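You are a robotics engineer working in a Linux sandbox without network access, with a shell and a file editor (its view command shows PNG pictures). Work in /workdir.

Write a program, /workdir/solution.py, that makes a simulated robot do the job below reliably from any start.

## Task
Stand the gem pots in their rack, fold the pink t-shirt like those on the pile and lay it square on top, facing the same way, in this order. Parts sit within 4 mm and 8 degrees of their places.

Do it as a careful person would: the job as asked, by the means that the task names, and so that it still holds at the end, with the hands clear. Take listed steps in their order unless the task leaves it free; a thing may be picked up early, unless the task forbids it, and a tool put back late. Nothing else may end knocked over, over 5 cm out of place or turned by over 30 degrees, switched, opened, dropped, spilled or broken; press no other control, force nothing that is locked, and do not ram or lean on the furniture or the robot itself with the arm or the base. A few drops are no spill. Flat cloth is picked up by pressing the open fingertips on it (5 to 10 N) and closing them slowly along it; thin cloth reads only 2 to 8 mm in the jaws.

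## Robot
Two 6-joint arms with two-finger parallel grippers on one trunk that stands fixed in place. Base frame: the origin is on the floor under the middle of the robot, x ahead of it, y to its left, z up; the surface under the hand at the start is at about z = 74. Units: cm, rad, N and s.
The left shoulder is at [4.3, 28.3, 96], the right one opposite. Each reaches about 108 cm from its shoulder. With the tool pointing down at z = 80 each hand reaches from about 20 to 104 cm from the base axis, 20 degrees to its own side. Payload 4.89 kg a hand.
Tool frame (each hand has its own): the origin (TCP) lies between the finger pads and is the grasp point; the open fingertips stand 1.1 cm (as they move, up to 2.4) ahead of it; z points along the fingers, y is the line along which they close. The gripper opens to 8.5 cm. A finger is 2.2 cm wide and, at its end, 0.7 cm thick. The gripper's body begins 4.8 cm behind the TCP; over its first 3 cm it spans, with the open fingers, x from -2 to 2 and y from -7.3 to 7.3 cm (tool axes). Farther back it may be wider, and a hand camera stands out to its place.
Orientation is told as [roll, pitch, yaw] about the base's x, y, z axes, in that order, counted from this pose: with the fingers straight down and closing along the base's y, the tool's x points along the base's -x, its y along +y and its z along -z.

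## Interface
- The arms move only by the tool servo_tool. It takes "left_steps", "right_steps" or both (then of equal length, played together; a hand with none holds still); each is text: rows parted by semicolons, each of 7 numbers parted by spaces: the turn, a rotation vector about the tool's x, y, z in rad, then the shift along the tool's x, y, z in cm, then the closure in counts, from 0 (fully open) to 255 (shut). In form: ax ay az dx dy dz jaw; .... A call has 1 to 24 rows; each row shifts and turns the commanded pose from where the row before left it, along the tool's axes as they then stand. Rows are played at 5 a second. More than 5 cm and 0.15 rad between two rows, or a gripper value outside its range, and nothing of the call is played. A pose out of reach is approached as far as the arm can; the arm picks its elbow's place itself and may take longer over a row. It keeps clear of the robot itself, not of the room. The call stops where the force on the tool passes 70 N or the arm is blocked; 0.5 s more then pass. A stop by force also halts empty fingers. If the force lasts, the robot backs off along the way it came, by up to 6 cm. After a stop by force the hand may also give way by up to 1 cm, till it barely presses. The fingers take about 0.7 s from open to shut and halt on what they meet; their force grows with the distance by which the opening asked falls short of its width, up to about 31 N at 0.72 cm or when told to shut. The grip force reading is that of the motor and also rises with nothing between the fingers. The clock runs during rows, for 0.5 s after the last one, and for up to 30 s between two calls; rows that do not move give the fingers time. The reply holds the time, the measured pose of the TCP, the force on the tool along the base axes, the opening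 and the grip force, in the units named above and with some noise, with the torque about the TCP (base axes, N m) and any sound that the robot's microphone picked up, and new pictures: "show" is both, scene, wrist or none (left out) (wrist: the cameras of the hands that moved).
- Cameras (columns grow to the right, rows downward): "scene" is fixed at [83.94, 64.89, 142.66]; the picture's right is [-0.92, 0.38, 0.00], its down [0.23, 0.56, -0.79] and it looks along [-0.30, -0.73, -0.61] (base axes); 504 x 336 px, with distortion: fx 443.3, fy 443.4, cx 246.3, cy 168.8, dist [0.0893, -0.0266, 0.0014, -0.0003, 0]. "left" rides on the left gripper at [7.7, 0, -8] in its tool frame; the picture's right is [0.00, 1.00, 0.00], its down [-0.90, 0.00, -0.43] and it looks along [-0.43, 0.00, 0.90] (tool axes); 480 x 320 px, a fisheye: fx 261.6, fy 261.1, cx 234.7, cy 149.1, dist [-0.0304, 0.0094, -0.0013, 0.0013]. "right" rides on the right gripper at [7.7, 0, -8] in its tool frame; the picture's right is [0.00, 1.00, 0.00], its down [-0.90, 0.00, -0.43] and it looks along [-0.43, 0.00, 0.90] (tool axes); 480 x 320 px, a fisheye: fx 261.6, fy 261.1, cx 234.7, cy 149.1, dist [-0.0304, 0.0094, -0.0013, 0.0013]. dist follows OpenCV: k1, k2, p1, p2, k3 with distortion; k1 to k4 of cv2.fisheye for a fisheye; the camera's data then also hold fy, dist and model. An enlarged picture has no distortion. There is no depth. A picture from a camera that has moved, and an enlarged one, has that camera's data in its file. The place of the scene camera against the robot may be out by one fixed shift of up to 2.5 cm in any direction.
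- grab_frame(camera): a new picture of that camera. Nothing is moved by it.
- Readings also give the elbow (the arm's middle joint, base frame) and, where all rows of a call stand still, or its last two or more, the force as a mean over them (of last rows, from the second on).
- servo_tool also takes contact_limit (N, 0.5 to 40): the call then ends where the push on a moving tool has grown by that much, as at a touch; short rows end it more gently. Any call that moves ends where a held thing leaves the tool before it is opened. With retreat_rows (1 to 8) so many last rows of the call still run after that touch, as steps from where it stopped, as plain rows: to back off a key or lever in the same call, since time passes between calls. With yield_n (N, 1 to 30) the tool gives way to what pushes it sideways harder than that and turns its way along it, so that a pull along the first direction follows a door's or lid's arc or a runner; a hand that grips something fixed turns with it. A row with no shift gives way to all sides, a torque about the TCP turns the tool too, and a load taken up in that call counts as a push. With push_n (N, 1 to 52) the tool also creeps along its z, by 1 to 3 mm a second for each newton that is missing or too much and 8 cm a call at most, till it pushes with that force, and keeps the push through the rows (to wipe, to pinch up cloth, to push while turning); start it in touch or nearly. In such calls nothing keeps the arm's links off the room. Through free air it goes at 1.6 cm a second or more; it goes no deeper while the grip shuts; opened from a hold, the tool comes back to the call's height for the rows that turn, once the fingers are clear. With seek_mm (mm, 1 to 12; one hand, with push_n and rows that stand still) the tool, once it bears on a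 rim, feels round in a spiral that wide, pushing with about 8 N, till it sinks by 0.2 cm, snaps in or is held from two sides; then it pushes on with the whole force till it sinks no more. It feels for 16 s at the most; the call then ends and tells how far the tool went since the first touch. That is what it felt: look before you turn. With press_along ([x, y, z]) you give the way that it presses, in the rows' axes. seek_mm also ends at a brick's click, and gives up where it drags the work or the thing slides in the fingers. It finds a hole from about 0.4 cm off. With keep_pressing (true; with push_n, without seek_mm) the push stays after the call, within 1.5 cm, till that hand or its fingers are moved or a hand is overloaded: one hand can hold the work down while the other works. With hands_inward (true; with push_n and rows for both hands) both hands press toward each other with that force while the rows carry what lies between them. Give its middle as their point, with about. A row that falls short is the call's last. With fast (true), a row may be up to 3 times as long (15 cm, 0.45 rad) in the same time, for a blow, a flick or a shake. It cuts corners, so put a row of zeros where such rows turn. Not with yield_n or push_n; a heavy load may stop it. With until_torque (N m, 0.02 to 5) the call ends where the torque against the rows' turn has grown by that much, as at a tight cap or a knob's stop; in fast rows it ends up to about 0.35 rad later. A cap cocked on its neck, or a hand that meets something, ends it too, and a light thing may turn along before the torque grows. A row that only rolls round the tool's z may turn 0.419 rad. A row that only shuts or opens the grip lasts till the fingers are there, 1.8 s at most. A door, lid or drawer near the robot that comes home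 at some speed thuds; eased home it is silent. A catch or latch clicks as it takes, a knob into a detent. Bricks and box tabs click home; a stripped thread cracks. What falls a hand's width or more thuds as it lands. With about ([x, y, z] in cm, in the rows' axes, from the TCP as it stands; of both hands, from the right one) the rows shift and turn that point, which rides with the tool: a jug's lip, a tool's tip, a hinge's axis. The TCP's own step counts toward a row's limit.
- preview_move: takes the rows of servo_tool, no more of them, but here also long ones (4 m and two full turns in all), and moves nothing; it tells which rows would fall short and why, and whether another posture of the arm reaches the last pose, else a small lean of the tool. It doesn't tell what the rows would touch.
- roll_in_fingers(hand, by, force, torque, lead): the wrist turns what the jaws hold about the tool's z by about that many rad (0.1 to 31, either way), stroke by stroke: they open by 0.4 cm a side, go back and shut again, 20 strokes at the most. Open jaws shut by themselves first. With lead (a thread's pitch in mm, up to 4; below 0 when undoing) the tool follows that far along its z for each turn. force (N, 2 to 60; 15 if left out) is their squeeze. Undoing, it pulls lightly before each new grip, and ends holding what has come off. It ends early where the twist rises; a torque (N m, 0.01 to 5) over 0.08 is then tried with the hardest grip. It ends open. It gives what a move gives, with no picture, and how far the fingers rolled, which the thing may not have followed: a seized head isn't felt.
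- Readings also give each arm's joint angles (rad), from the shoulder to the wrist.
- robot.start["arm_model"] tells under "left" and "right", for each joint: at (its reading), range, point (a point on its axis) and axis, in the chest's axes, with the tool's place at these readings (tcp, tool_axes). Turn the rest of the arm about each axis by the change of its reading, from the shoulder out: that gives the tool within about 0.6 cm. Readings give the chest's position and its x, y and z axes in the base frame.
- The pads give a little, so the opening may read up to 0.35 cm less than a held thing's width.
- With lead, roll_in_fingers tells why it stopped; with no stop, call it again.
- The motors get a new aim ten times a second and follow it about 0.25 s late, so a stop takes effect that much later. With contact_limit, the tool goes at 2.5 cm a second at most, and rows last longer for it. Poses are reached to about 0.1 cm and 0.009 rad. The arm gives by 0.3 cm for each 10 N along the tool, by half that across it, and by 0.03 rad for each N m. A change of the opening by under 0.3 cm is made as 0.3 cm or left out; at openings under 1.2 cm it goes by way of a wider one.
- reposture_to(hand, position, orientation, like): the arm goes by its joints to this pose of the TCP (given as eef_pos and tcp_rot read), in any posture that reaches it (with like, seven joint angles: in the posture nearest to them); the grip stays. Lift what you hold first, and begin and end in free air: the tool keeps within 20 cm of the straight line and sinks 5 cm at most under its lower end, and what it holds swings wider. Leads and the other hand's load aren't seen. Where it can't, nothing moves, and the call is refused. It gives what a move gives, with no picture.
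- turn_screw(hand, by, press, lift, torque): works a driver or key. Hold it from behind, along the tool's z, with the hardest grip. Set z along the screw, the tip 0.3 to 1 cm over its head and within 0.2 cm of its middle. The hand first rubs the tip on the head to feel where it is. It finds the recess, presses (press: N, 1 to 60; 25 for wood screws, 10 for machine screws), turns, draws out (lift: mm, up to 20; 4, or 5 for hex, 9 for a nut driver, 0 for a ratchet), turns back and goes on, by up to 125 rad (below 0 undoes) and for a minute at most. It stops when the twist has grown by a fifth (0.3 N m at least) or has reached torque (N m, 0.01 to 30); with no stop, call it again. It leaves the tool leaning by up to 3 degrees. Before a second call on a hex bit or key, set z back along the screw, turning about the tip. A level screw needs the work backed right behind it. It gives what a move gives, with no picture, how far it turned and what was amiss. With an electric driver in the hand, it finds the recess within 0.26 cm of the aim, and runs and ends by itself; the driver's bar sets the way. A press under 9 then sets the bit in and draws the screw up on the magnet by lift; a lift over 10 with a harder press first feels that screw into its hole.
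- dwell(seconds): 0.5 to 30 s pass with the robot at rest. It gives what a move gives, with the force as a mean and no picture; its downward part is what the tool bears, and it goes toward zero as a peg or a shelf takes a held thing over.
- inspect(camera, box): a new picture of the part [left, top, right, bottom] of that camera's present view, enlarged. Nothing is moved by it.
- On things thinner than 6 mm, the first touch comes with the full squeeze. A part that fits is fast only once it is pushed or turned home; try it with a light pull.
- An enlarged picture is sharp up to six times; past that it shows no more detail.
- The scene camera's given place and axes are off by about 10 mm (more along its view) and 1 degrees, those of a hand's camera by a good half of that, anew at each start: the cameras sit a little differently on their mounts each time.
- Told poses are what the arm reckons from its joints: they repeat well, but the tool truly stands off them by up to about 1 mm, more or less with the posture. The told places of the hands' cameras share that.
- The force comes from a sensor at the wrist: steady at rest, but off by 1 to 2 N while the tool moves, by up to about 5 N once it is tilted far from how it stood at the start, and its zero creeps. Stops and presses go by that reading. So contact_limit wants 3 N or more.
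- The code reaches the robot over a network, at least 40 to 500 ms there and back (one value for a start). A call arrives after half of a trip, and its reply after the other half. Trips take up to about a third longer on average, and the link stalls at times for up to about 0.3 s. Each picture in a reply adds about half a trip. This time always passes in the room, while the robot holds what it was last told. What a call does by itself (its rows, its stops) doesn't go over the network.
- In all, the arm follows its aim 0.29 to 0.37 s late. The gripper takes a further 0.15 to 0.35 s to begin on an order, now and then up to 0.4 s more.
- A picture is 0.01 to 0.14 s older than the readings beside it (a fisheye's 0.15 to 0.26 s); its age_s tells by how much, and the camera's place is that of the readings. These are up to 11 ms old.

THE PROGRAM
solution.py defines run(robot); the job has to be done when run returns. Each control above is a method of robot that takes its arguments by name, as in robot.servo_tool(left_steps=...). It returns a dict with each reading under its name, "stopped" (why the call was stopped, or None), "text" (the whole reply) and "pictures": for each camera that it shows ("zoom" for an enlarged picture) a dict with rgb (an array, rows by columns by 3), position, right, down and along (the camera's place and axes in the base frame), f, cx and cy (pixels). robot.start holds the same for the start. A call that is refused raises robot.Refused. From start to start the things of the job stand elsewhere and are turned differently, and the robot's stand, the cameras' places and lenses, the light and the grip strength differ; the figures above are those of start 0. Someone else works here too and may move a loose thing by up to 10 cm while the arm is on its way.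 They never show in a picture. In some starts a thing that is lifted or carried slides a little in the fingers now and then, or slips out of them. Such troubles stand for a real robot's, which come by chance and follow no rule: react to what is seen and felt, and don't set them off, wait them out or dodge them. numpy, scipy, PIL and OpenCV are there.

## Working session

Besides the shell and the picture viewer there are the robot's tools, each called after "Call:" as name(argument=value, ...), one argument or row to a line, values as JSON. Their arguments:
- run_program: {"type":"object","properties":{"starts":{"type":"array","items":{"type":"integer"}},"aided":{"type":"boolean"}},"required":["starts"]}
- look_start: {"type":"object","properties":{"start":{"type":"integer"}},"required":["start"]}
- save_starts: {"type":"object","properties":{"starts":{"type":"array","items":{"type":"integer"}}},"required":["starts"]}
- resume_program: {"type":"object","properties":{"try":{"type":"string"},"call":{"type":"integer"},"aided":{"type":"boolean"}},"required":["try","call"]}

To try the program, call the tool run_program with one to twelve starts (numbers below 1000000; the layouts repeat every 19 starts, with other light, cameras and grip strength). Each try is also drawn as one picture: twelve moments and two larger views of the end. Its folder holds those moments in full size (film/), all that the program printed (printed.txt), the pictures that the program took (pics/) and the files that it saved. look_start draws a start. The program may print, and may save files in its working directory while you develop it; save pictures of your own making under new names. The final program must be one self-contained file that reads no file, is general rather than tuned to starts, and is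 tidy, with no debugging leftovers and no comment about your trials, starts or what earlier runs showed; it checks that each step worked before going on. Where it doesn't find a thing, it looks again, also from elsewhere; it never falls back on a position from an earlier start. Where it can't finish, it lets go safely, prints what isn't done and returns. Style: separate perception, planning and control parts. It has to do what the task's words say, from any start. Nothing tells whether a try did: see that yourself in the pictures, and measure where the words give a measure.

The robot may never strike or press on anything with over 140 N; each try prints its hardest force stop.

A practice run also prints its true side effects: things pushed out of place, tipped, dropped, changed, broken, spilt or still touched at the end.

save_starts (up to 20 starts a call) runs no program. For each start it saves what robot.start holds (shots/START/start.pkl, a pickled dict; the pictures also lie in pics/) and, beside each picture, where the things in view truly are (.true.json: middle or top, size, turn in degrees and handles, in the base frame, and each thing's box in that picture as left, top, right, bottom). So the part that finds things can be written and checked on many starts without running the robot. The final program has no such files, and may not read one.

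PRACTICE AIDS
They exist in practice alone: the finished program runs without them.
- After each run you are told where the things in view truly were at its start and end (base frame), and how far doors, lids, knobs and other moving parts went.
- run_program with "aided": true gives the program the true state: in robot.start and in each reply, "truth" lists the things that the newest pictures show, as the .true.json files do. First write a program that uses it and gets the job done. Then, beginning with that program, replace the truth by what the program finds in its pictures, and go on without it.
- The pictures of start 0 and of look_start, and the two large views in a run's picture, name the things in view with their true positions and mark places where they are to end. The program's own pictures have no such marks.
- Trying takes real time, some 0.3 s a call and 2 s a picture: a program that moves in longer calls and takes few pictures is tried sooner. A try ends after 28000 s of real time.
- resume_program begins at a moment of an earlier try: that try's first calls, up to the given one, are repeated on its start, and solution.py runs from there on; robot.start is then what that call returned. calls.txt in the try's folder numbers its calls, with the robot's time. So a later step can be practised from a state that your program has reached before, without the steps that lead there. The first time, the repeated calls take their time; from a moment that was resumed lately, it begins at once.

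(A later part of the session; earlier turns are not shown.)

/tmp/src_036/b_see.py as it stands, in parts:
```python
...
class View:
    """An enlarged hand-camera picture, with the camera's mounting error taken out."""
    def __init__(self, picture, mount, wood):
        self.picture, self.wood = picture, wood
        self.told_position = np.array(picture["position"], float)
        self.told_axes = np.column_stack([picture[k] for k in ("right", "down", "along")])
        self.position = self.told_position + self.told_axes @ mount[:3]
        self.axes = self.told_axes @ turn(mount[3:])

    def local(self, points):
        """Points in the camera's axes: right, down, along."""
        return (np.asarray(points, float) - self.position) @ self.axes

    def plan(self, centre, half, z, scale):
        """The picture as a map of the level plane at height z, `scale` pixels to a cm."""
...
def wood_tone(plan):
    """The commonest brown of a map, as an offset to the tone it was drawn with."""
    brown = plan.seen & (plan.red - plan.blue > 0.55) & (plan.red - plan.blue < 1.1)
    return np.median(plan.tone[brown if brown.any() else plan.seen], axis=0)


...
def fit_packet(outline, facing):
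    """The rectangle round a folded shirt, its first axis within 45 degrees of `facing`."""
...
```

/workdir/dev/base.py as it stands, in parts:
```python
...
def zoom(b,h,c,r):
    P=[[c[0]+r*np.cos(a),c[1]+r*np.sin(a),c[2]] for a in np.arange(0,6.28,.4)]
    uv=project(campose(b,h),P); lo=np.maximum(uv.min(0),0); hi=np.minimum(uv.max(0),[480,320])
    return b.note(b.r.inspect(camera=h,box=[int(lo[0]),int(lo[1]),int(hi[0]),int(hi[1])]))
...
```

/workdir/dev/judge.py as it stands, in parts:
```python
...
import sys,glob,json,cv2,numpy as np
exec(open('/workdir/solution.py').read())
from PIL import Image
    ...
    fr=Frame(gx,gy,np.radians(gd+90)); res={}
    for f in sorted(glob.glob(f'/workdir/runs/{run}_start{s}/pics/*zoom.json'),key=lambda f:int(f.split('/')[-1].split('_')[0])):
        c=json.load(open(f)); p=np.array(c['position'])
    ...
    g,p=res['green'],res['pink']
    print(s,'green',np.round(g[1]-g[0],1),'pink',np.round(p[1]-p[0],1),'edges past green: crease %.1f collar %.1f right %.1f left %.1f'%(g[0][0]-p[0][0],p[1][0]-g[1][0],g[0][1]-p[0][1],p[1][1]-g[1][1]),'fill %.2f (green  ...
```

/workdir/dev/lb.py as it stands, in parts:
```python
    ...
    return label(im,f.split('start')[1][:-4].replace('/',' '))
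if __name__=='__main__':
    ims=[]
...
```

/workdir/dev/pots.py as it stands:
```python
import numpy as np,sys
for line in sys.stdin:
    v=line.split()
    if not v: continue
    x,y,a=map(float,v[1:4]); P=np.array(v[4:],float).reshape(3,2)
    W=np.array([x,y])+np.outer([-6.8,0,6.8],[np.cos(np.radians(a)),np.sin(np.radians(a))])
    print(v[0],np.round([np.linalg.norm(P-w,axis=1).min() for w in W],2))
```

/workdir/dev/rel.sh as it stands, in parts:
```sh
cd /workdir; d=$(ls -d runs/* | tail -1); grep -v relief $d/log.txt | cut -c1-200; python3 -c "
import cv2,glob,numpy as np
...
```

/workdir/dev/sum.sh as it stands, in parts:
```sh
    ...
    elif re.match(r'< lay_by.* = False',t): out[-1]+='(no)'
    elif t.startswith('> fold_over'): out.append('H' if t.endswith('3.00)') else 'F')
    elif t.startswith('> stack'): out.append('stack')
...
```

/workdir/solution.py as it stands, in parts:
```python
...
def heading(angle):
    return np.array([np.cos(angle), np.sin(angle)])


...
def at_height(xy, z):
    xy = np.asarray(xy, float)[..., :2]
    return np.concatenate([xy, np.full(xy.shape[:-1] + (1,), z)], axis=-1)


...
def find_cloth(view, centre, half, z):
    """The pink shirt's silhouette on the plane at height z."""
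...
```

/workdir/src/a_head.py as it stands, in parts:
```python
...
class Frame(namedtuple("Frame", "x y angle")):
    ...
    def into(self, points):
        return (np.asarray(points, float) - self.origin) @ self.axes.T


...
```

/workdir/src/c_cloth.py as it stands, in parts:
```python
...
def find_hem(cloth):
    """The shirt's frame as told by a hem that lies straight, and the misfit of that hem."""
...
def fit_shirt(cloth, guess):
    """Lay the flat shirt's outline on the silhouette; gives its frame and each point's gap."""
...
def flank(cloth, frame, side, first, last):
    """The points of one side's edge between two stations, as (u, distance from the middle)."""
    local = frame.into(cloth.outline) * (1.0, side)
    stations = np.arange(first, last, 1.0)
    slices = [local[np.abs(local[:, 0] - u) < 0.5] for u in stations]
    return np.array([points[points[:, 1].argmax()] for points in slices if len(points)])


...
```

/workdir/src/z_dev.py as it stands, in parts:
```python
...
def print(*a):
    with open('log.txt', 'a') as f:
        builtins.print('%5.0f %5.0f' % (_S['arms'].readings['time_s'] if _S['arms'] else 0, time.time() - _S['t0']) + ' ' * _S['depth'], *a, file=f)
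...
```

View /workdir/view/s1.png

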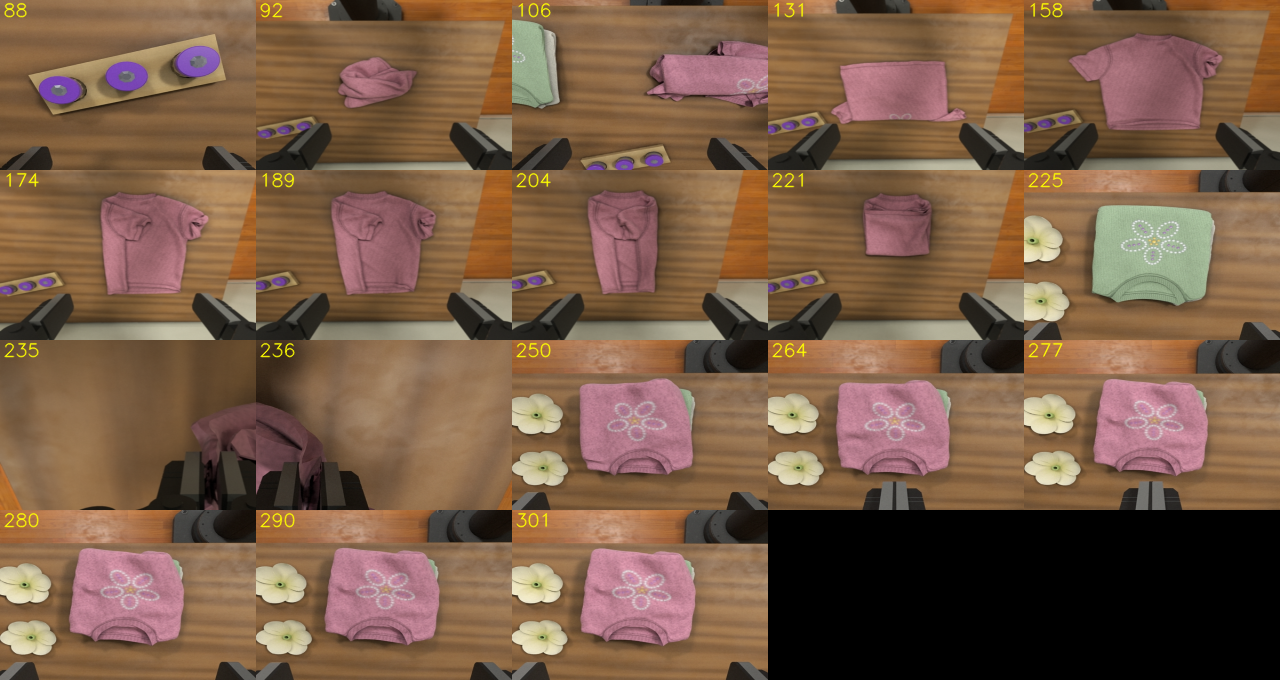

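View /workdir/view/s.png

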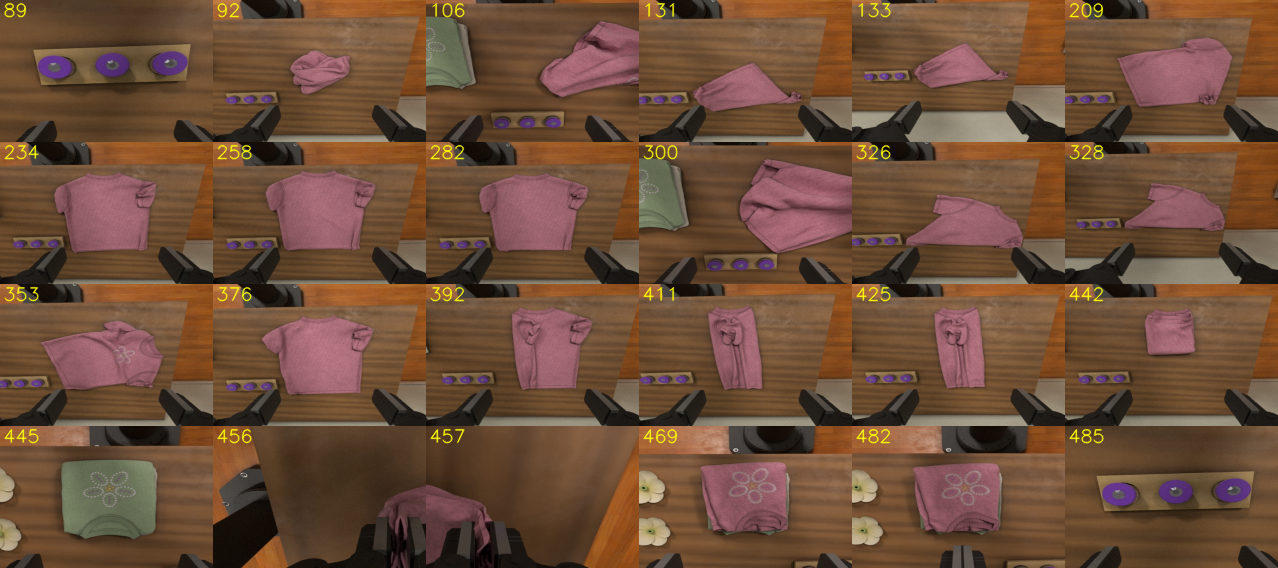

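```bash
cd /workdir; A="112:55,-26.8,-93 113:56,-26.9,-94 114:45.5,-32.7,-86 115:46.2,-27.1,-90 117:57.8,-35.9,-89 118:42,-22.4,-87 119:54.5,-26.7,-94 120:41.5,-24.6,-100 125:50.6,-13.2,-90 126:59.7,-31.1,-96 130:45,-42.5,-94"; python3 dev/pile_pics.py 044 $A; python3 dev/judge.py 044 $A; python3 dev/pots.py <<'E'
112 85.4 -7.0 -151 79.5 -10.3 91.4 -3.7 85.4 -7.0
113 87.7 -21.2 -77 86.0 -14.6 87.7 -21.2 89.2 -28.0
114 83.2 -12.9 13 76.6 -14.4 83.2 -12.8 89.8 -11.3
115 71.0 -20.5 82 71.0 -20.3 70.0 -27.1 71.9 -13.6
117 91.7 -30.7 70 89.3 -37.1 91.6 -30.8 94.0 -24.3
118 80.0 -18.5 45 79.9 -18.5 75.2 -23.4 84.8 -13.7
119 86.4 -13.0 -61 89.7 -19.0 83.1 -7.1 86.4 -13.0
120 77.4 -12.3 31 71.6 -15.9 83.3 -8.9 77.4 -12.3
125 75.8 8.9 92 76.1 2.2 75.7 9.0 75.6 15.7
126 91.7 -12.9 -128 95.7 -7.5 91.7 -12.7 87.5 -18.3
130 76.1 -20.9 107 76.0 -20.9 74.1 -14.4 77.9 -27.5
E
awk '{printf "%s:%s:%s ", $1,$2,substr($4,1,1)}' runs/044_start125/calls.txt | cut -c 900-4400
```

```text
112 green [21.  17.3] pink [21.2 18.4] edges past green: crease 0.4 collar -0.2 right 0.7 left 0.5 fill 0.94 (green 0.91)
113 green [22.3 18.4] pink [23.1 20.9] edges past green: crease 0.7 collar 0.1 right 1.6 left 0.9 fill 0.88 (green 0.91)
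114 green [21.1 17.3] pink [21.1 18.5] edges past green: crease -0.3 collar 0.4 right 0.6 left 0.5 fill 0.94 (green 0.91)
115 green [21.5 17.8] pink [22.6 19.5] edges past green: crease 1.5 collar -0.4 right 1.0 left 0.8 fill 0.91 (green 0.92)
117 green [22.6 18.7] pink [22.5 20.2] edges past green: crease 0.3 collar -0.4 right 0.7 left 0.8 fill 0.95 (green 0.92)
118 green [21.9 18.1] pink [22.4 19.9] edges past green: crease 0.3 collar 0.2 right 1.1 left 0.7 fill 0.91 (green 0.91)
119 green [21.6 17.8] pink [21.3 19. ] edges past green: crease 0.3 collar -0.6 right 0.5 left 0.7 fill 0.92 (green 0.91)
120 green [21.7 17.9] pink [21.8 19.1] edges past green: crease -0.0 collar 0.1 right 0.9 left 0.2 fill 0.91 (green 0.90)
125 green [21.2 17.4] pink [20.8 17.6] edges past green: crease 0.5 collar -1.0 right 0.6 left -0.4 fill 0.90 (green 0.91)
126 green [21.9 18.1] pink [23.3 19.1] edges past green: crease 0.5 collar 0.9 right 0.6 left 0.4 fill 0.89 (green 0.91)
130 green [21.8 17.9] pink [23.8 19.8] edges past green: crease 0.9 collar 1.1 right 1.1 left 0.8 fill 0.86 (green 0.91)
112 [0.05 0.   0.05]
113 [0.17 0.   0.18]
114 [0.04 0.1  0.07]
115 [0.14 0.2  0.17]
117 [0.07 0.14 0.03]
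118 [0.09 0.1  0.01]
119 [0.05 0.   0.05]
120 [0.1  0.   0.12]
125 [0.11 0.14 0.04]
126 [0.19 0.2  0.04]
130 [0.21 0.1  0.01]
0:s 90:158.4:s 91:159.8:s 92:162.7:s 93:166.2:s 94:167.8:s 95:169.2:s 96:170.6:s 97:171.9:s 98:174.3:s 99:178.5:s 100:180.2:s 101:181.6:s 102:183.0:s 103:183.1:p 104:188.7:s 105:190.4:s 106:190.5:i 107:192.3:s 108:192.4:i 109:197.2:p 110:197.3:p 111:197.5:p 112:197.6:p 113:197.8:p 114:197.9:p 115:198.0:p 116:198.1:p 117:198.2:p 118:198.4:p 119:198.5:p 120:198.6:p 121:198.8:p 122:198.9:p 123:199.0:p 124:199.2:p 125:199.3:p 126:199.4:p 127:200.4:p 128:200.5:p 129:200.7:p 130:200.9:p 131:201.0:p 132:201.2:p 133:201.3:p 134:201.5:p 135:201.7:p 136:201.8:p 137:202.0:p 138:202.1:p 139:202.3:p 140:202.5:p 141:202.7:p 142:202.8:p 143:203.0:p 144:203.2:p 145:203.3:p 146:203.5:p 147:203.7:p 148:203.8:p 149:204.0:p 150:204.3:p 151:204.5:p 152:204.7:p 153:204.8:p 154:205.0:p 155:205.2:p 156:205.3:p 157:207.1:p 158:212.7:s 159:214.3:s 160:215.7:s 161:217.1:s 162:218.4:s 163:219.8:s 164:228.1:s 165:232.0:s 166:233.5:s 167:234.9:s 168:236.3:s 169:237.6:s 170:239.0:s 171:241.4:s 172:245.6:s 173:247.2:s 174:248.6:s 175:249.9:s 176:250.0:p 177:255.6:s 178:257.3:s 179:257.4:i 180:261.3:p 181:266.1:s 182:267.7:s 183:269.1:s 184:270.4:s 185:271.8:s 186:273.2:s 187:282.1:s 188:287.7:s 189:289.2:s 190:290.6:s 191:292.0:s 192:293.3:s 193:295.7:s 194:300.1:s 195:301.9:s 196:303.3:s 197:304.6:s 198:304.7:p 199:310.3:s 200:312.7:s 201:312.8:i 202:318.3:p 203:323.5:s 204:325.1:s 205:326.5:s 206:327.8:s 207:329.2:s 208:330.6:s 209:338.1:s 210:342.3:s 211:343.9:s 212:345.3:s 213:346.6:s 214:349.0:s 215:353.6:s 216:355.1:s 217:356.5:s 218:357.8:s 219:357.9:p 220:363.5:s 221:366.1:s 222:366.1:i 223:370.7:p 224:375.2:s 225:376.8:s 226:378.1:s 227:379.5:s 228:380.9:s 229:382.2:s 230:395.0:s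 231:399.4:s 232:400.9:s 233:402.3:s 234:403.7:s 235:405.0:s 236:407.4:s 237:411.8:s 238:413.4:s 239:414.7:s 240:416.1:s 241:416.2:p 242:421.8:s 243:424.1:s 244:424.2:i 245:426.6:p 246:426.7:p 247:426.9:p 248:427.0:p 249:427.1:p 250:427.3:p 251:429.2:p 252:431.6:s 253:433.2:s 254:434.5:s 255:435.9:s 256:437.3:s 257:441.0:s 258:446.4:s 259:451.5:s 260:455.5:s 261:455.6:i 262:457.5:p 263:459.0:s 264:460.6:s 265:462.0:s 266:463.4:s 267:464.7:s 268:467.3:s 269:470.9:s 270:472.5:s 271:473.9:s 272:475.2:s 273:476.6:s 274:478.0:s 275:479.4:s 276:480.7:s 277:483.1:s 278:488.2:s 279:490.7:s 280:492.1:s 281:493.4:s 282:493.5:p 283:499.1:s 284:501.0:s 285:501.0:i 286:502.9:s 287:503.0:i 288:505.2:p 289:509.7:s 290:511.2:s 291:512.6:s 292:514.2:s 293:515.5:s 294:516.9:s 295:525.1:s 296:528.9:s 297:530.5:s 298:531.9:s 299:533.2:s 300:534.6:s 301:536.0:s 302:538.4:s 303:542.7:s 304:544.3:s 305:545.6:s 306:547.0:s 307:547.1:p 308:552.6:s 309:555.8:s 310:555.9:i 311:560.9:p 312:561.1:p 313:561.2:p 314:565.8:s 315:567.4:s 316:568.7:s 317:570.1:s 318:571.5:s 319:574.3:s 320:579.2:s 321:580.8:s 322:582.2:s 323:583.5:s 324:585.9:s 325:590.3:s 326:592.9:s 327:594.3:s 328:595.6:s 329:595.7:p 330:601.3:s 331:603.9:s 332:604.0:i 333:604.3:p 334:608.3:s 335:609.8:s 336:611.2:s 337:612.6:s 338:613.9:s 339:621.9:s 340:624.3:s 341:626.1:s 342:627.4:s 343:628.8:s 344:628.9:p 345:634.5:s 346:636.2:s 347:636.3:i 348:636.6:p 349:636.7:p 350:636.9:p 351:642.9:s 352:644.5:s 353:645.9:s 354:647.2:s 355:648.6:s 356:649.9:s 357:653.2:s 358:655.6:s 359:657.4:s 360:658.8:s 361:660.1:s 362:660.2:p 363:665.8:s 364:667.4:s 365:667.4:i 366:667.8:p 367:673.5:s 368:676.0:s 369:677.3:s 370:678.7:s 371:680.1:s 372:682.1:s 373:684.8:s 374:686.1:s 375:686.2:p 376:691.8:s 377:694.3:s 378:694.4:i 379:694.7:p 380:699.7:s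 381:701.2:s 382
```

View /workdir/view/p0.png

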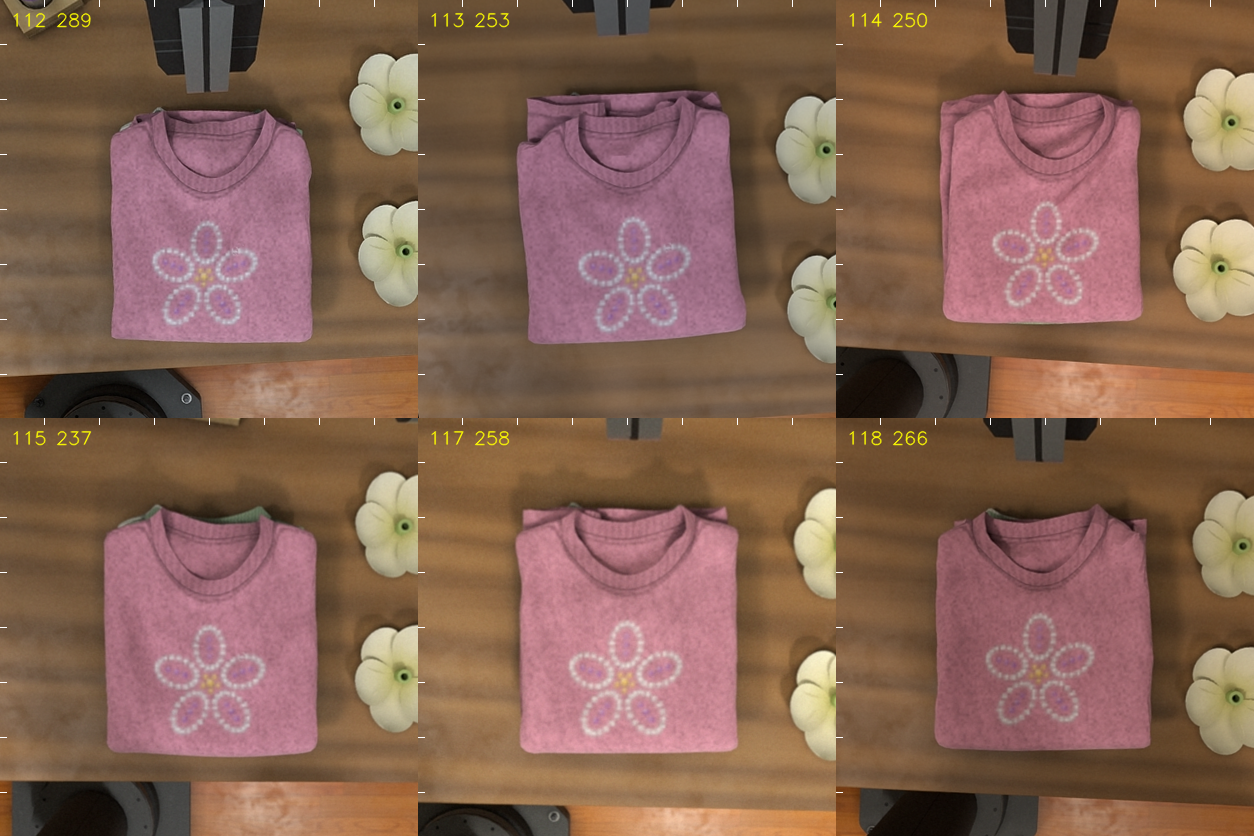

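View /workdir/view/p1.png

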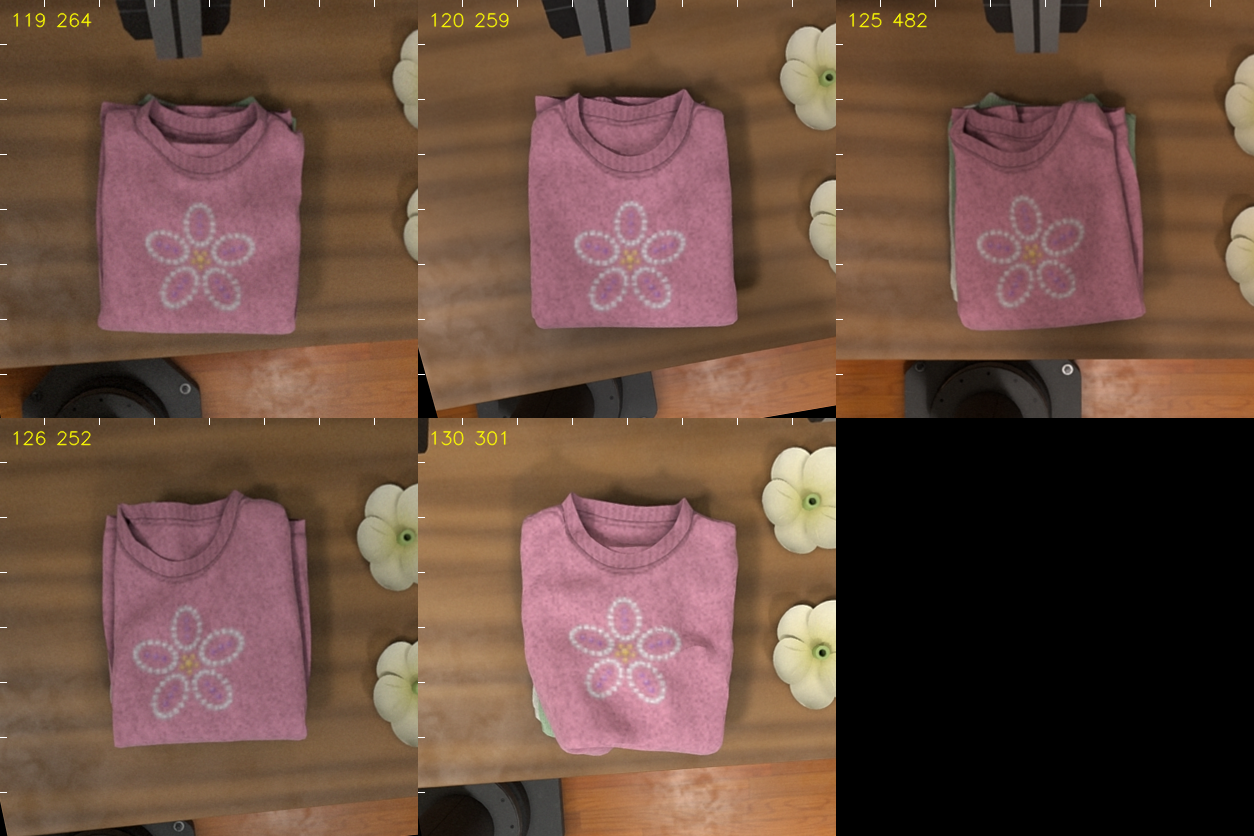

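```bash
cd /workdir; cat > dev/tops.py <<'E'
# usage: tops.py RUN start:pic,pic,... ...   top-down maps centred on the pink cloth
import sys,glob,json,cv2,numpy as np
exec(open('/workdir/solution.py').read())
from PIL import Image
def load(run,s,n):
    f=f'/workdir/runs/{run}_start{s}/pics/{int(n):03d}_zoom.json'
    c=json.load(open(f)); c['rgb']=np.array(Image.open(f.replace('.json','.png')).convert('RGB'))
    p=np.array(c['position']); v=View(c,np.zeros(6),np.zeros(3))
    return View(c,np.zeros(6),wood_tone(v.plan(p[:2],22,74,3)))
def topdown(v,centre,half,sc,z,ang=0.0):
    st=np.arange(-half,half,1/sc); u=heading(ang); w=heading(ang+np.pi/2)
    G=np.array(centre)+st[:,None,None]*u+st[None,:,None]*w
    l=v.local(at_height(G,z)); c=v.picture; px=(l[...,:2]/l[...,2:]*c['f']+[c['cx'],c['cy']]).astype(np.float32)
    o=cv2.remap(np.ascontiguousarray(c['rgb'][...,::-1]),px[...,0],px[...,1],cv2.INTER_CUBIC)
    return np.clip(o*(95/np.exp(v.wood[2])),0,255).astype(np.uint8)
if __name__=='__main__':
    run=sys.argv[1]; R=[]
    for a in sys.argv[2:]:
        s,ns=a.split(':'); T=[]
        for n in ns.split(','):
            v=load(run,s,n); z=79.2 if v.position[1]<-5 else 74.8
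            c=find_cloth(v,v.position[:2],45,z); half=26 if c.area>600 else 15
            o=topdown(v,(c.outline.min(0)+c.outline.max(0))/2,half,128/half,z)[:256,:256]
            cv2.putText(o,f'{s} {n}',(3,14),0,0.5,(0,255,255),1,cv2.LINE_AA); T.append(o)
        while len(T)<5: T.append(np.zeros_like(T[0]))
        R.append(np.hstack(T))
    cv2.imwrite('/workdir/view/t.png',np.vstack(R))
E
for s in 113 126 125 130; do echo $s $(ls runs/044_start$s/pics/*zoom.png | xargs -n1 basename | cut -c1-3 | tail -14); done; sed -n 260,300p src/b_see.py
```

```text
113 086 090 104 132 158 176 194 212 215 227 228 242 253 255
126 084 093 097 111 134 162 179 204 221 224 237 238 252 254
125 326 328 353 376 392 411 425 442 445 456 457 469 482 485
130 158 174 189 204 221 225 235 236 250 264 277 280 290 301

def find_rack(view, centre, half, z):
    guess = guess_rack(view, centre, half, z)
    return None if guess is None else fit_rack(view, guess, z)


Packet = namedtuple("Packet", "frame half")


def fit_packet(outline, facing):
    """The rectangle round a folded shirt, its first axis within 45 degrees of `facing`."""
    points = along_outline(outline, 0.25)
    angle = facing + (np.radians(cv2.minAreaRect(points.astype(np.float32))[2]) - facing
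                      + np.pi / 4) % (np.pi / 2) - np.pi / 4
    local = Frame(*area_and_middle(outline)[1], angle).into(points)
    flanks = [local[(np.abs(local[:, 0]) < 0.7 * local[:, 0].max()) & (sign * local[:, 1] > 0)]
              for sign in (1, -1)]
    angle += np.mean([np.arctan(np.polyfit(*flank.T, 1)[0]) for flank in flanks])
    local = Frame(0.0, 0.0, angle).into(points)
    low, high = np.percentile(local, [1.0, 99.0], axis=0)
    return Packet(Frame(*Frame(0.0, 0.0, angle).out((low + high) / 2), angle), (high - low) / 2)


def find_pile(view, centre, half, z):
    """The top shirt of the pile, its first axis toward the collar."""
    plan = view.plan(centre, half, z, 6)
    for outline in plan.outlines(morph(plan.green(), cv2.MORPH_CLOSE, 3), 220.0):
        corners = cv2.boxPoints(cv2.minAreaRect(outline.astype(np.float32)))
        packet = fit_packet(outline, bearing(max(np.diff(corners[:3], axis=0), key=length)))
        if not 7.0 < packet.half[1] < packet.half[0] < 14.0:
            continue
        inside = plan.fill(outline)
        across = np.linspace(-0.9, 0.9, 30) * packet.half[1]
        filled = [plan.sample(inside, packet.frame.out([(end * (packet.half[0] - 0.8), v) for v in across])).mean()
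                  for end in (1, -1)]
        # The collar's end is the ragged one; the fold at the other end is straight.
        angle = packet.frame.angle + (np.pi if filled[0] > filled[1] else 0.0)
        return Packet(Frame(*packet.frame.origin, wrap(angle)), packet.half)
    return None
```

```bash
cd /workdir; python3 dev/tops.py 044 113:158,176,194,212,242 126:162,179,204,221,252 125:376,392,411,442,469 130:158,174,204,221,250
```

```text
(no output)
```

View /workdir/view/t.png

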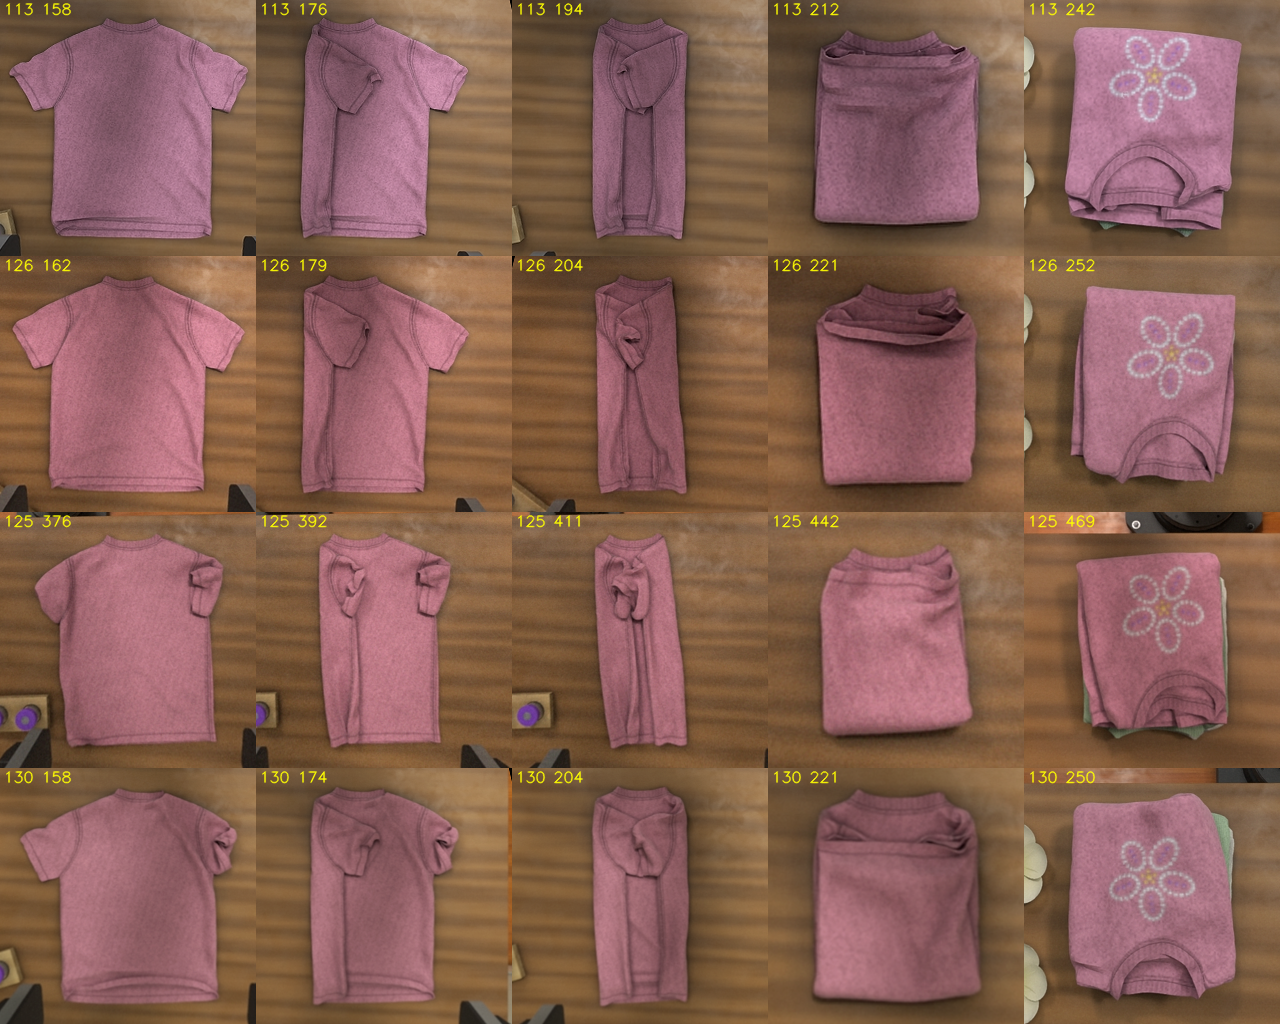

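```bash
cd /workdir; cat > dev/halves.py <<'E'
# finds, for each try, the flat shirt, strip and halved packet pictures
import sys,glob,pickle
__name__='lib'; exec(open('/workdir/dev/tops.py').read())
out={}
for d in sorted(glob.glob('/workdir/runs/04[34]_start*')):
    run,s=d.split('/')[-1].split('_start')
    ns=sorted(int(f.split('/')[-1][:3]) for f in glob.glob(d+'/pics/*zoom.json'))
    seq=[]
    for n in ns:
        c=json.load(open(f'{d}/pics/{n:03d}_zoom.json')); p=c['position']
        if n<80 or p[2]<115: continue
        v=load(run,s,n)
        if p[1]<-5:
            c=find_cloth(v,v.position[:2],30,79.2); seq.append((n,'pile' if c and c.area>300 else 'bare',c and c.area))
        else:
            c=find_cloth(v,v.position[:2],45,74.6)
            if c: seq.append((n,'table',c.area))
    k=0
    for i,(n,kind,a) in enumerate(seq):
        if kind=='bare' and i>3 and seq[i-1][1]=='table' and seq[i-1][2]<520:
            flat=max(j for j in range(i) if seq[j][1]=='table' and seq[j][2]>1290)
            piles=[]
            for q in seq[i+1:]:
                if q[1]!='pile': break
                piles.append(q[0])
            out[s+'abc'[k]]=(run,s,seq[flat][0],seq[i-2][0],seq[i-1][0],piles); k+=1
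pickle.dump(out,open('/workdir/dev/halves.pkl','wb'))
T=[]
for key,(run,s,flat,strip,half,piles) in out.items():
    v=load(run,s,strip); c=find_cloth(v,v.position[:2],45,74.6); st=fit_packet(c.outline,0.0)
    v=load(run,s,half); c=find_cloth(v,v.position[:2],45,75.5); p=fit_packet(c.outline,0.0)
    print(key,flat,strip,half,piles,'strip',(2*st.half).round(1),'packet',(2*p.half).round(1),'collar moved %.1f'%(st.frame.into(p.frame.out((-p.half[0],0)))[0]+st.half[0]))
    o=topdown(v,p.frame.out((-p.half[0]+10,0)),11.5,8,75.5,p.frame.angle)[:115,:184].copy()
    for u in range(0,11,1): cv2.line(o,(0,int((u+1.5)*8)),(3+4*(u%5==0),int((u+1.5)*8)),(255,255,255),1)
    cv2.putText(o,'%s %.1f'%(key,2*p.half[0]),(50,110),0,0.45,(0,255,255),1,cv2.LINE_AA); T.append(o)
while len(T)%6: T.append(np.zeros_like(T[0]))
cv2.imwrite('/workdir/view/t.png',cv2.resize(np.vstack([np.hstack(T[i:i+6]) for i in range(0,len(T),6)]),None,fx=1.3,fy=1.3,interpolation=cv2.INTER_CUBIC))
E
python3 dev/halves.py
```

```text
Traceback (most recent call last):
  File "/workdir/dev/halves.py", line 21, in <module>
    flat=max(j for j in range(i) if seq[j][1]=='table' and seq[j][2]>1290)
ValueError: max() iterable argument is empty
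```

View /workdir/view/t.png

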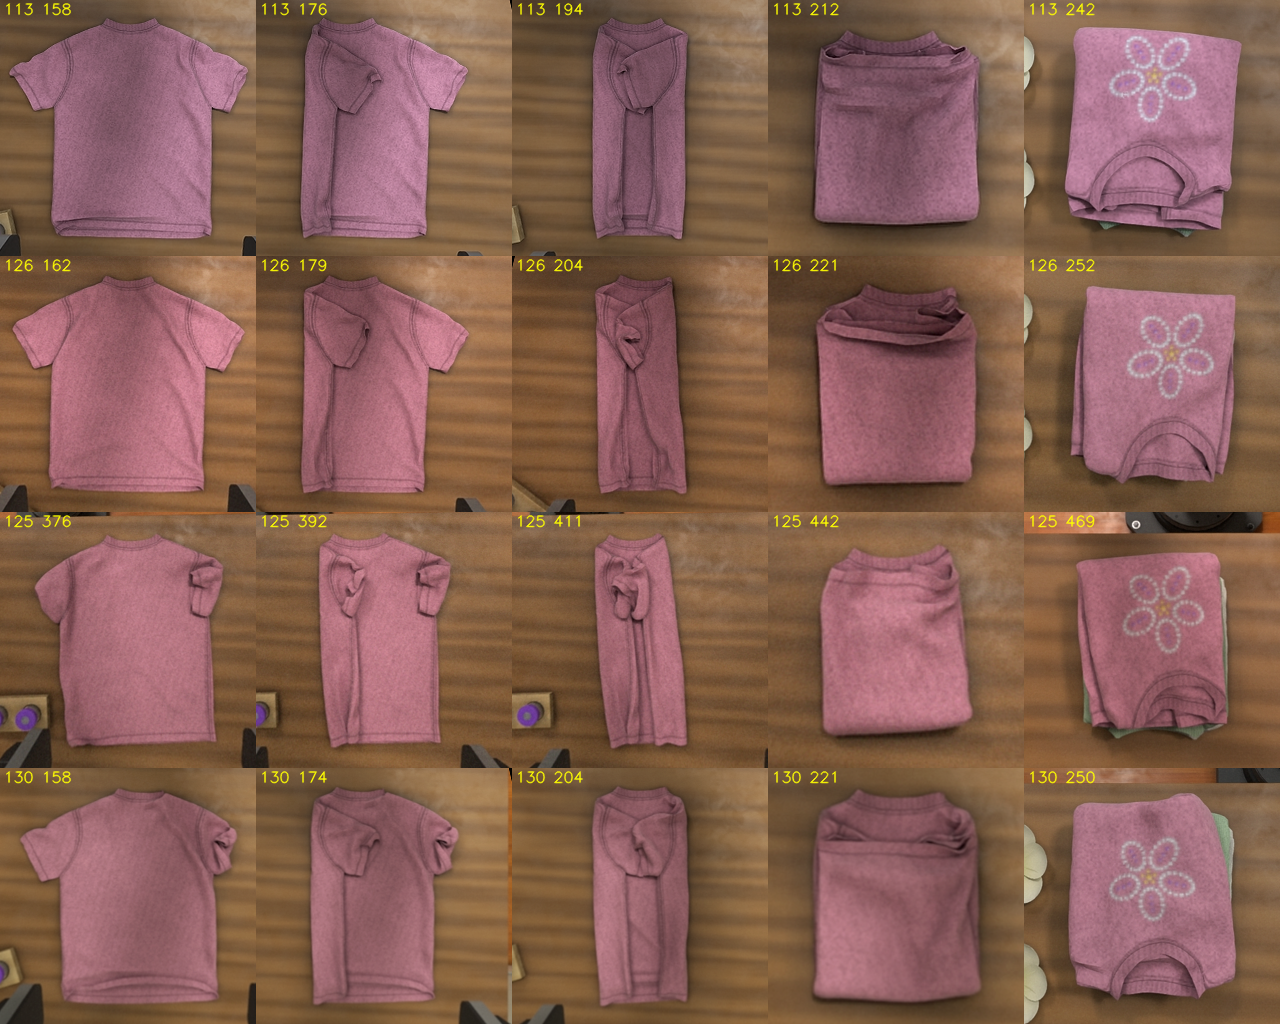

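```bash
cd /workdir; sed -i "s/flat=max(j for j in range(i) if seq\[j\]\[1\]=='table' and seq\[j\]\[2\]>1290)/flat=max([j for j in range(i) if seq[j][1]=='table' and seq[j][2]>1250],default=0)/" dev/halves.py; rm view/t.png; python3 dev/halves.py
```

```text
Traceback (most recent call last):
  File "/workdir/dev/halves.py", line 26, in <module>
    out[s+'abc'[k]]=(run,s,seq[flat][0],seq[i-2][0],seq[i-1][0],piles); k+=1
          ~~~~~^^^
IndexError: string index out of range
```

```bash
cd /workdir; sed -i "s/^    k=0$/    k=0\n    if '-v' in sys.argv: print(s,[(n,kind[0],int(a or 0)) for n,kind,a in seq])/; s/'abc'\[k\]/'abcdefg'[k]/" dev/halves.py; python3 dev/halves.py -v 2>&1 | cut -c1-330 | head -12
```

```text
100 [(93, 't', 361), (133, 't', 1191), (160, 't', 1475), (178, 't', 1140), (206, 't', 732), (225, 't', 409), (229, 'b', 0), (254, 'p', 386), (268, 'p', 383)]
101 [(96, 't', 377), (134, 't', 1278), (160, 't', 1553), (179, 't', 1171), (197, 't', 829), (215, 't', 430), (218, 'b', 0), (244, 'p', 370), (257, 'p', 374)]
102 [(108, 't', 375), (146, 't', 1253), (171, 't', 1459), (187, 't', 1176), (206, 't', 828), (222, 't', 423), (226, 'b', 0), (252, 'p', 396), (263, 'p', 395)]
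103 [(95, 't', 376), (134, 't', 1299), (160, 't', 1466), (176, 't', 1159), (194, 't', 819), (212, 't', 432), (215, 'b', 0), (241, 'p', 385), (253, 'p', 385)]
104 [(96, 't', 350), (138, 't', 1164), (164, 't', 1424), (181, 't', 1102), (199, 't', 727), (216, 't', 388), (219, 'b', 0), (245, 'p', 370), (257, 'p', 368), (270, 'p', 366)]
105 [(89, 't', 360), (128, 't', 1131), (155, 't', 1459), (171, 't', 1135), (187, 't', 806), (204, 't', 419), (207, 'b', 0), (232, 'p', 420), (244, 'p', 424)]
106 [(95, 't', 348), (136, 't', 1060), (163, 't', 1400), (181, 't', 1081), (195, 't', 806), (213, 't', 460), (216, 'b', 0), (243, 'p', 466), (246, 'p', 465), (264, 't', 609), (289, 't', 954), (315, 't', 1272), (339, 't', 1368), (356, 't', 1084), (374, 't', 644), (386, 't', 458), (390, 't', 461), (425, 't', 734), (450, 't', 1271)
107 [(90, 't', 345), (128, 't', 1116), (154, 't', 1419), (172, 't', 1072), (196, 't', 680), (213, 't', 370), (216, 'b', 0), (245, 'p', 370), (258, 'p', 365)]
108 [(112, 't', 376), (150, 't', 1173), (177, 't', 1505), (194, 't', 1179), (211, 't', 827), (228, 't', 431), (231, 'b', 0), (258, 'p', 406), (269, 'p', 405)]
109 [(110, 't', 334), (150, 't', 1157), (175, 't', 1362), (193, 't', 1023), (210, 't', 688), (224, 't', 643), (240, 't', 345), (243, 'b', 0), (268, 'p', 349), (279, 'p', 346)]
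110 [(105, 't', 360), (144, 't', 1207), (172, 't', 1459), (189, 't', 1123), (206, 't', 760), (224, 't', 398), (227, 'b', 0), (252, 'p', 375), (264, 'p', 371)]
111 [(80, 't', 365), (81, 'b', 177), (107, 't', 356), (145, 't', 1096), (172, 't', 1450), (189, 't', 1131), (208, 't', 1129), (227, 't', 766), (244, 't', 403), (247, 'b', 0), (273, 'p', 401), (286, 'p', 402)]
```

```bash
cd /workdir; sed -i "s/if n<80 or/if n<88 or/; s/kind=='bare' and i>3 and/kind=='bare' and s!='116' and i>3 and/" dev/halves.py; python3 dev/halves.py 2>&1 | cut -c1-200
```

```text
100a 160 206 225 [254, 268] strip [44.8 17.6] packet [22.9 18.5] collar moved 1.3
101a 160 197 215 [244, 257] strip [45.6 19.6] packet [23.5 19.3] collar moved 1.5
102a 171 206 222 [252, 263] strip [44.7 20.3] packet [22.5 19.9] collar moved 1.3
103a 160 194 212 [241, 253] strip [45.8 19.3] packet [23.6 19.1] collar moved 1.5
104a 164 199 216 [245, 257, 270] strip [43.4 18. ] packet [22.3 18. ] collar moved 1.0
105a 155 187 204 [232, 244] strip [44.5 19.4] packet [22.9 19.2] collar moved 1.4
106a 163 195 213 [243, 246] strip [44.1 20. ] packet [24.2 20.5] collar moved 0.9
106b 791 838 856 [883, 895] strip [40.5 19.2] packet [21.2 19.7] collar moved 0.6
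107a 154 196 213 [245, 258] strip [43.5 16.9] packet [22.4 17.3] collar moved 1.4
108a 177 211 228 [258, 269] strip [45.6 19.4] packet [23.4 19.3] collar moved 1.1
109a 175 224 240 [268, 279] strip [41.9 17.6] packet [20.9 17.1] collar moved 1.0
110a 172 206 224 [252, 264] strip [44.  18.2] packet [22.7 18.6] collar moved 1.0
111a 172 227 244 [273, 286] strip [44.  18.6] packet [22.8 18.4] collar moved 0.8
112a 164 213 230 [] strip [42.3 18.2] packet [22.4 18.2] collar moved 0.3
113a 158 194 212 [242, 253] strip [44.7 19.3] packet [22.3 19.3] collar moved 1.2
114a 153 192 209 [239, 250] strip [43.9 18.5] packet [22.3 18.6] collar moved 1.4
115a 157 190 207 [237] strip [43.1 19. ] packet [22.4 18.7] collar moved 1.2
117a 167 200 218 [247, 258] strip [44.9 19.8] packet [22.9 19.3] collar moved 1.1
118a 176 209 226 [254, 266] strip [44.1 18.9] packet [22.8 18.9] collar moved 1.2
119a 169 205 222 [252, 264] strip [43.8 18.1] packet [22.2 18.4] collar moved 1.1
120a 165 199 216 [246, 259] strip [44.6 18.6] packet [22.7 18.4] collar moved 1.1
125a 376 425 442 [469, 482] strip [43.4 17.2] packet [21.4 17.4] collar moved 0.9
126a 162 204 221 [252] strip [44.5 17.9] packet [23.  18.4] collar moved 1.1
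130a 158 204 221 [250, 264, 277, 280, 290, 301] strip [44.3 19.7] packet [24.5 19.3] collar moved 0.9
```

View /workdir/view/t.png

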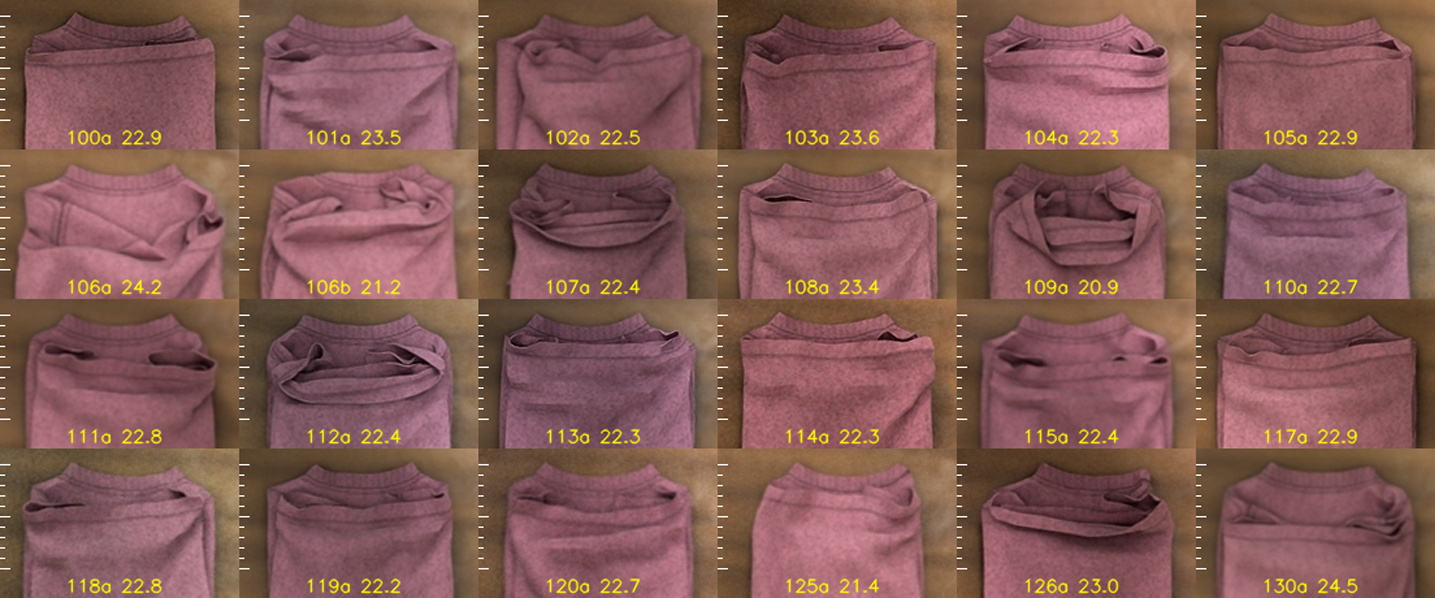

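```bash
cd /workdir; cat > /tmp/w.py <<'E'
import sys,glob,pickle,re
__name__='lib'; exec(open('/workdir/dev/tops.py').read())
for d in sorted(glob.glob('/workdir/runs/040_start*')):
    log=open(d+'/log.txt').read().split('\n')
    idx=[i for i,l in enumerate(log) if '> fold_over' in l]
    ch=[]
    for i in idx:
        for l in log[i+1:i+60]:
            if '< choose' in l and 'None' not in l: ch.append(re.sub(r'\s+',' ',l.split('=')[1])); break
    cl=[]
    for f in sorted(glob.glob(d+'/c*.pkl')):
        pic,pos,axes,wood,centre,half,z=pickle.load(open(f,'rb'))
        v=View(pic,np.zeros(6),wood); v.position,v.axes=pos,axes
        cl.append(find_cloth(v,centre,half,z) if z<77 else None)
    k=max(i for i,c in enumerate(cl) if c and c.area>1280)
    fr=fit_shirt(cl[k],find_hem(cl[k])[0])[0]
    strip=[c for c in cl[k:] if c and 600<c.area<900][-1]
    w=[np.round([np.interp(u,*flank(strip,fr,side,3,44).T) for u in (6,12,22,38)],1).tolist() for side in (-1,1)]
    l=fr.into(strip.outline); top=l[l[:,0]<l[:,0].min()+0.9]
    print(d[-2:],'L',int(d[-2:])%19,'ang %.2f'%fr.angle,w,'collar %.1f'%((top[:,1].min()+top[:,1].max())/2)); print('    ',ch[1])
E
python3 /tmp/w.py
```

```text
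57 L 0 ang 0.02 [[8.1, 8.4, 8.8, 9.0], [9.3, 9.8, 9.6, 9.4]] collar 0.6
      {l:([80.27 27.85] -0.01 0.00) r:([47.86 31.89] -0.01 0.00)} 
58 L 1 ang 0.00 [[9.0, 9.0, 9.0, 8.9], [9.6, 9.7, 9.6, 9.7]] collar 0.4
      {l:([47.62 36.08] -0.02 0.35) r:([78.14 27.66] 0.13 0.55)} 
61 L 4 ang -0.02 [[9.6, 9.5, 9.3, 9.5], [9.3, 9.5, 9.5, 9.3]] collar -0.3
      {l:([74.87 28.07] -0.04 0.00) r:([44.86 37.19] -0.04 0.00)} 
64 L 7 ang 0.04 [[9.2, 9.3, 9.3, 9.3], [9.0, 9.3, 9.3, 9.3]] collar -0.2
      {l:([85.05 30.21] 0.02 0.35) r:([54.58 37.44] 0.02 0.35)} 
66 L 9 ang 0.00 [[8.9, 8.9, 9.0, 7.9], [7.5, 7.9, 8.1, 8.6]] collar -0.2
      {l:([81.35 39.06] -0.02 0.00) r:([50.76 47.24] 0.43 0.55)} 
67 L 10 ang 0.02 [[9.1, 9.4, 9.5, 9.7], [8.6, 9.1, 9.0, 9.1]] collar 0.1
      {l:([49.23 27.5 ] -0.00 0.00) r:([79.74 19.5 ] -0.00 0.30)} 
68 L 11 ang 0.02 [[10.7, 10.5, 10.2, 9.5], [8.5, 9.0, 8.9, 10.1]] collar -0.1
      {l:([49.84 58.5 ] 0.00 0.00)} 
69 L 12 ang 0.05 [[10.5, 10.1, 9.6, 8.9], [7.1, 7.5, 7.7, 8.8]] collar 0.2
      {l:([87.89 28.82] 0.02 0.00) r:([58.29 35.63] -0.88 -0.60)} 
70 L 13 ang 0.03 [[9.1, 9.3, 9.2, 8.7], [9.0, 9.1, 9.0, 9.6]] collar 0.1
      {l:([75.58 29.44] 0.01 0.00) r:([45.52 37.11] 0.01 0.00)} 
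71 L 14 ang -0.00 [[8.5, 8.7, 9.0, 9.1], [7.0, 7.8, 8.1, 8.3]] collar -0.2
      {l:([84.5 37.17] -0.03 0.35) r:([54.61 45.55] 0.42 0.55)} 
72 L 15 ang 0.00 [[8.5, 8.3, 8.4, 8.2], [8.9, 8.9, 9.1, 9.2]] collar -0.1
      {l:([46.21 31.52] -0.02 0.00) r:([76.53 24.12] -0.02 0.35)} 
73 L 16 ang 0.04 [[9.3, 9.5, 9.3, 9.2], [9.1, 9.3, 9.2, 9.2]] collar 0.7
      {l:([79.2 27.12] 0.01 0.00) r:([48.92 34.83] 0.01 0.00)} 
```

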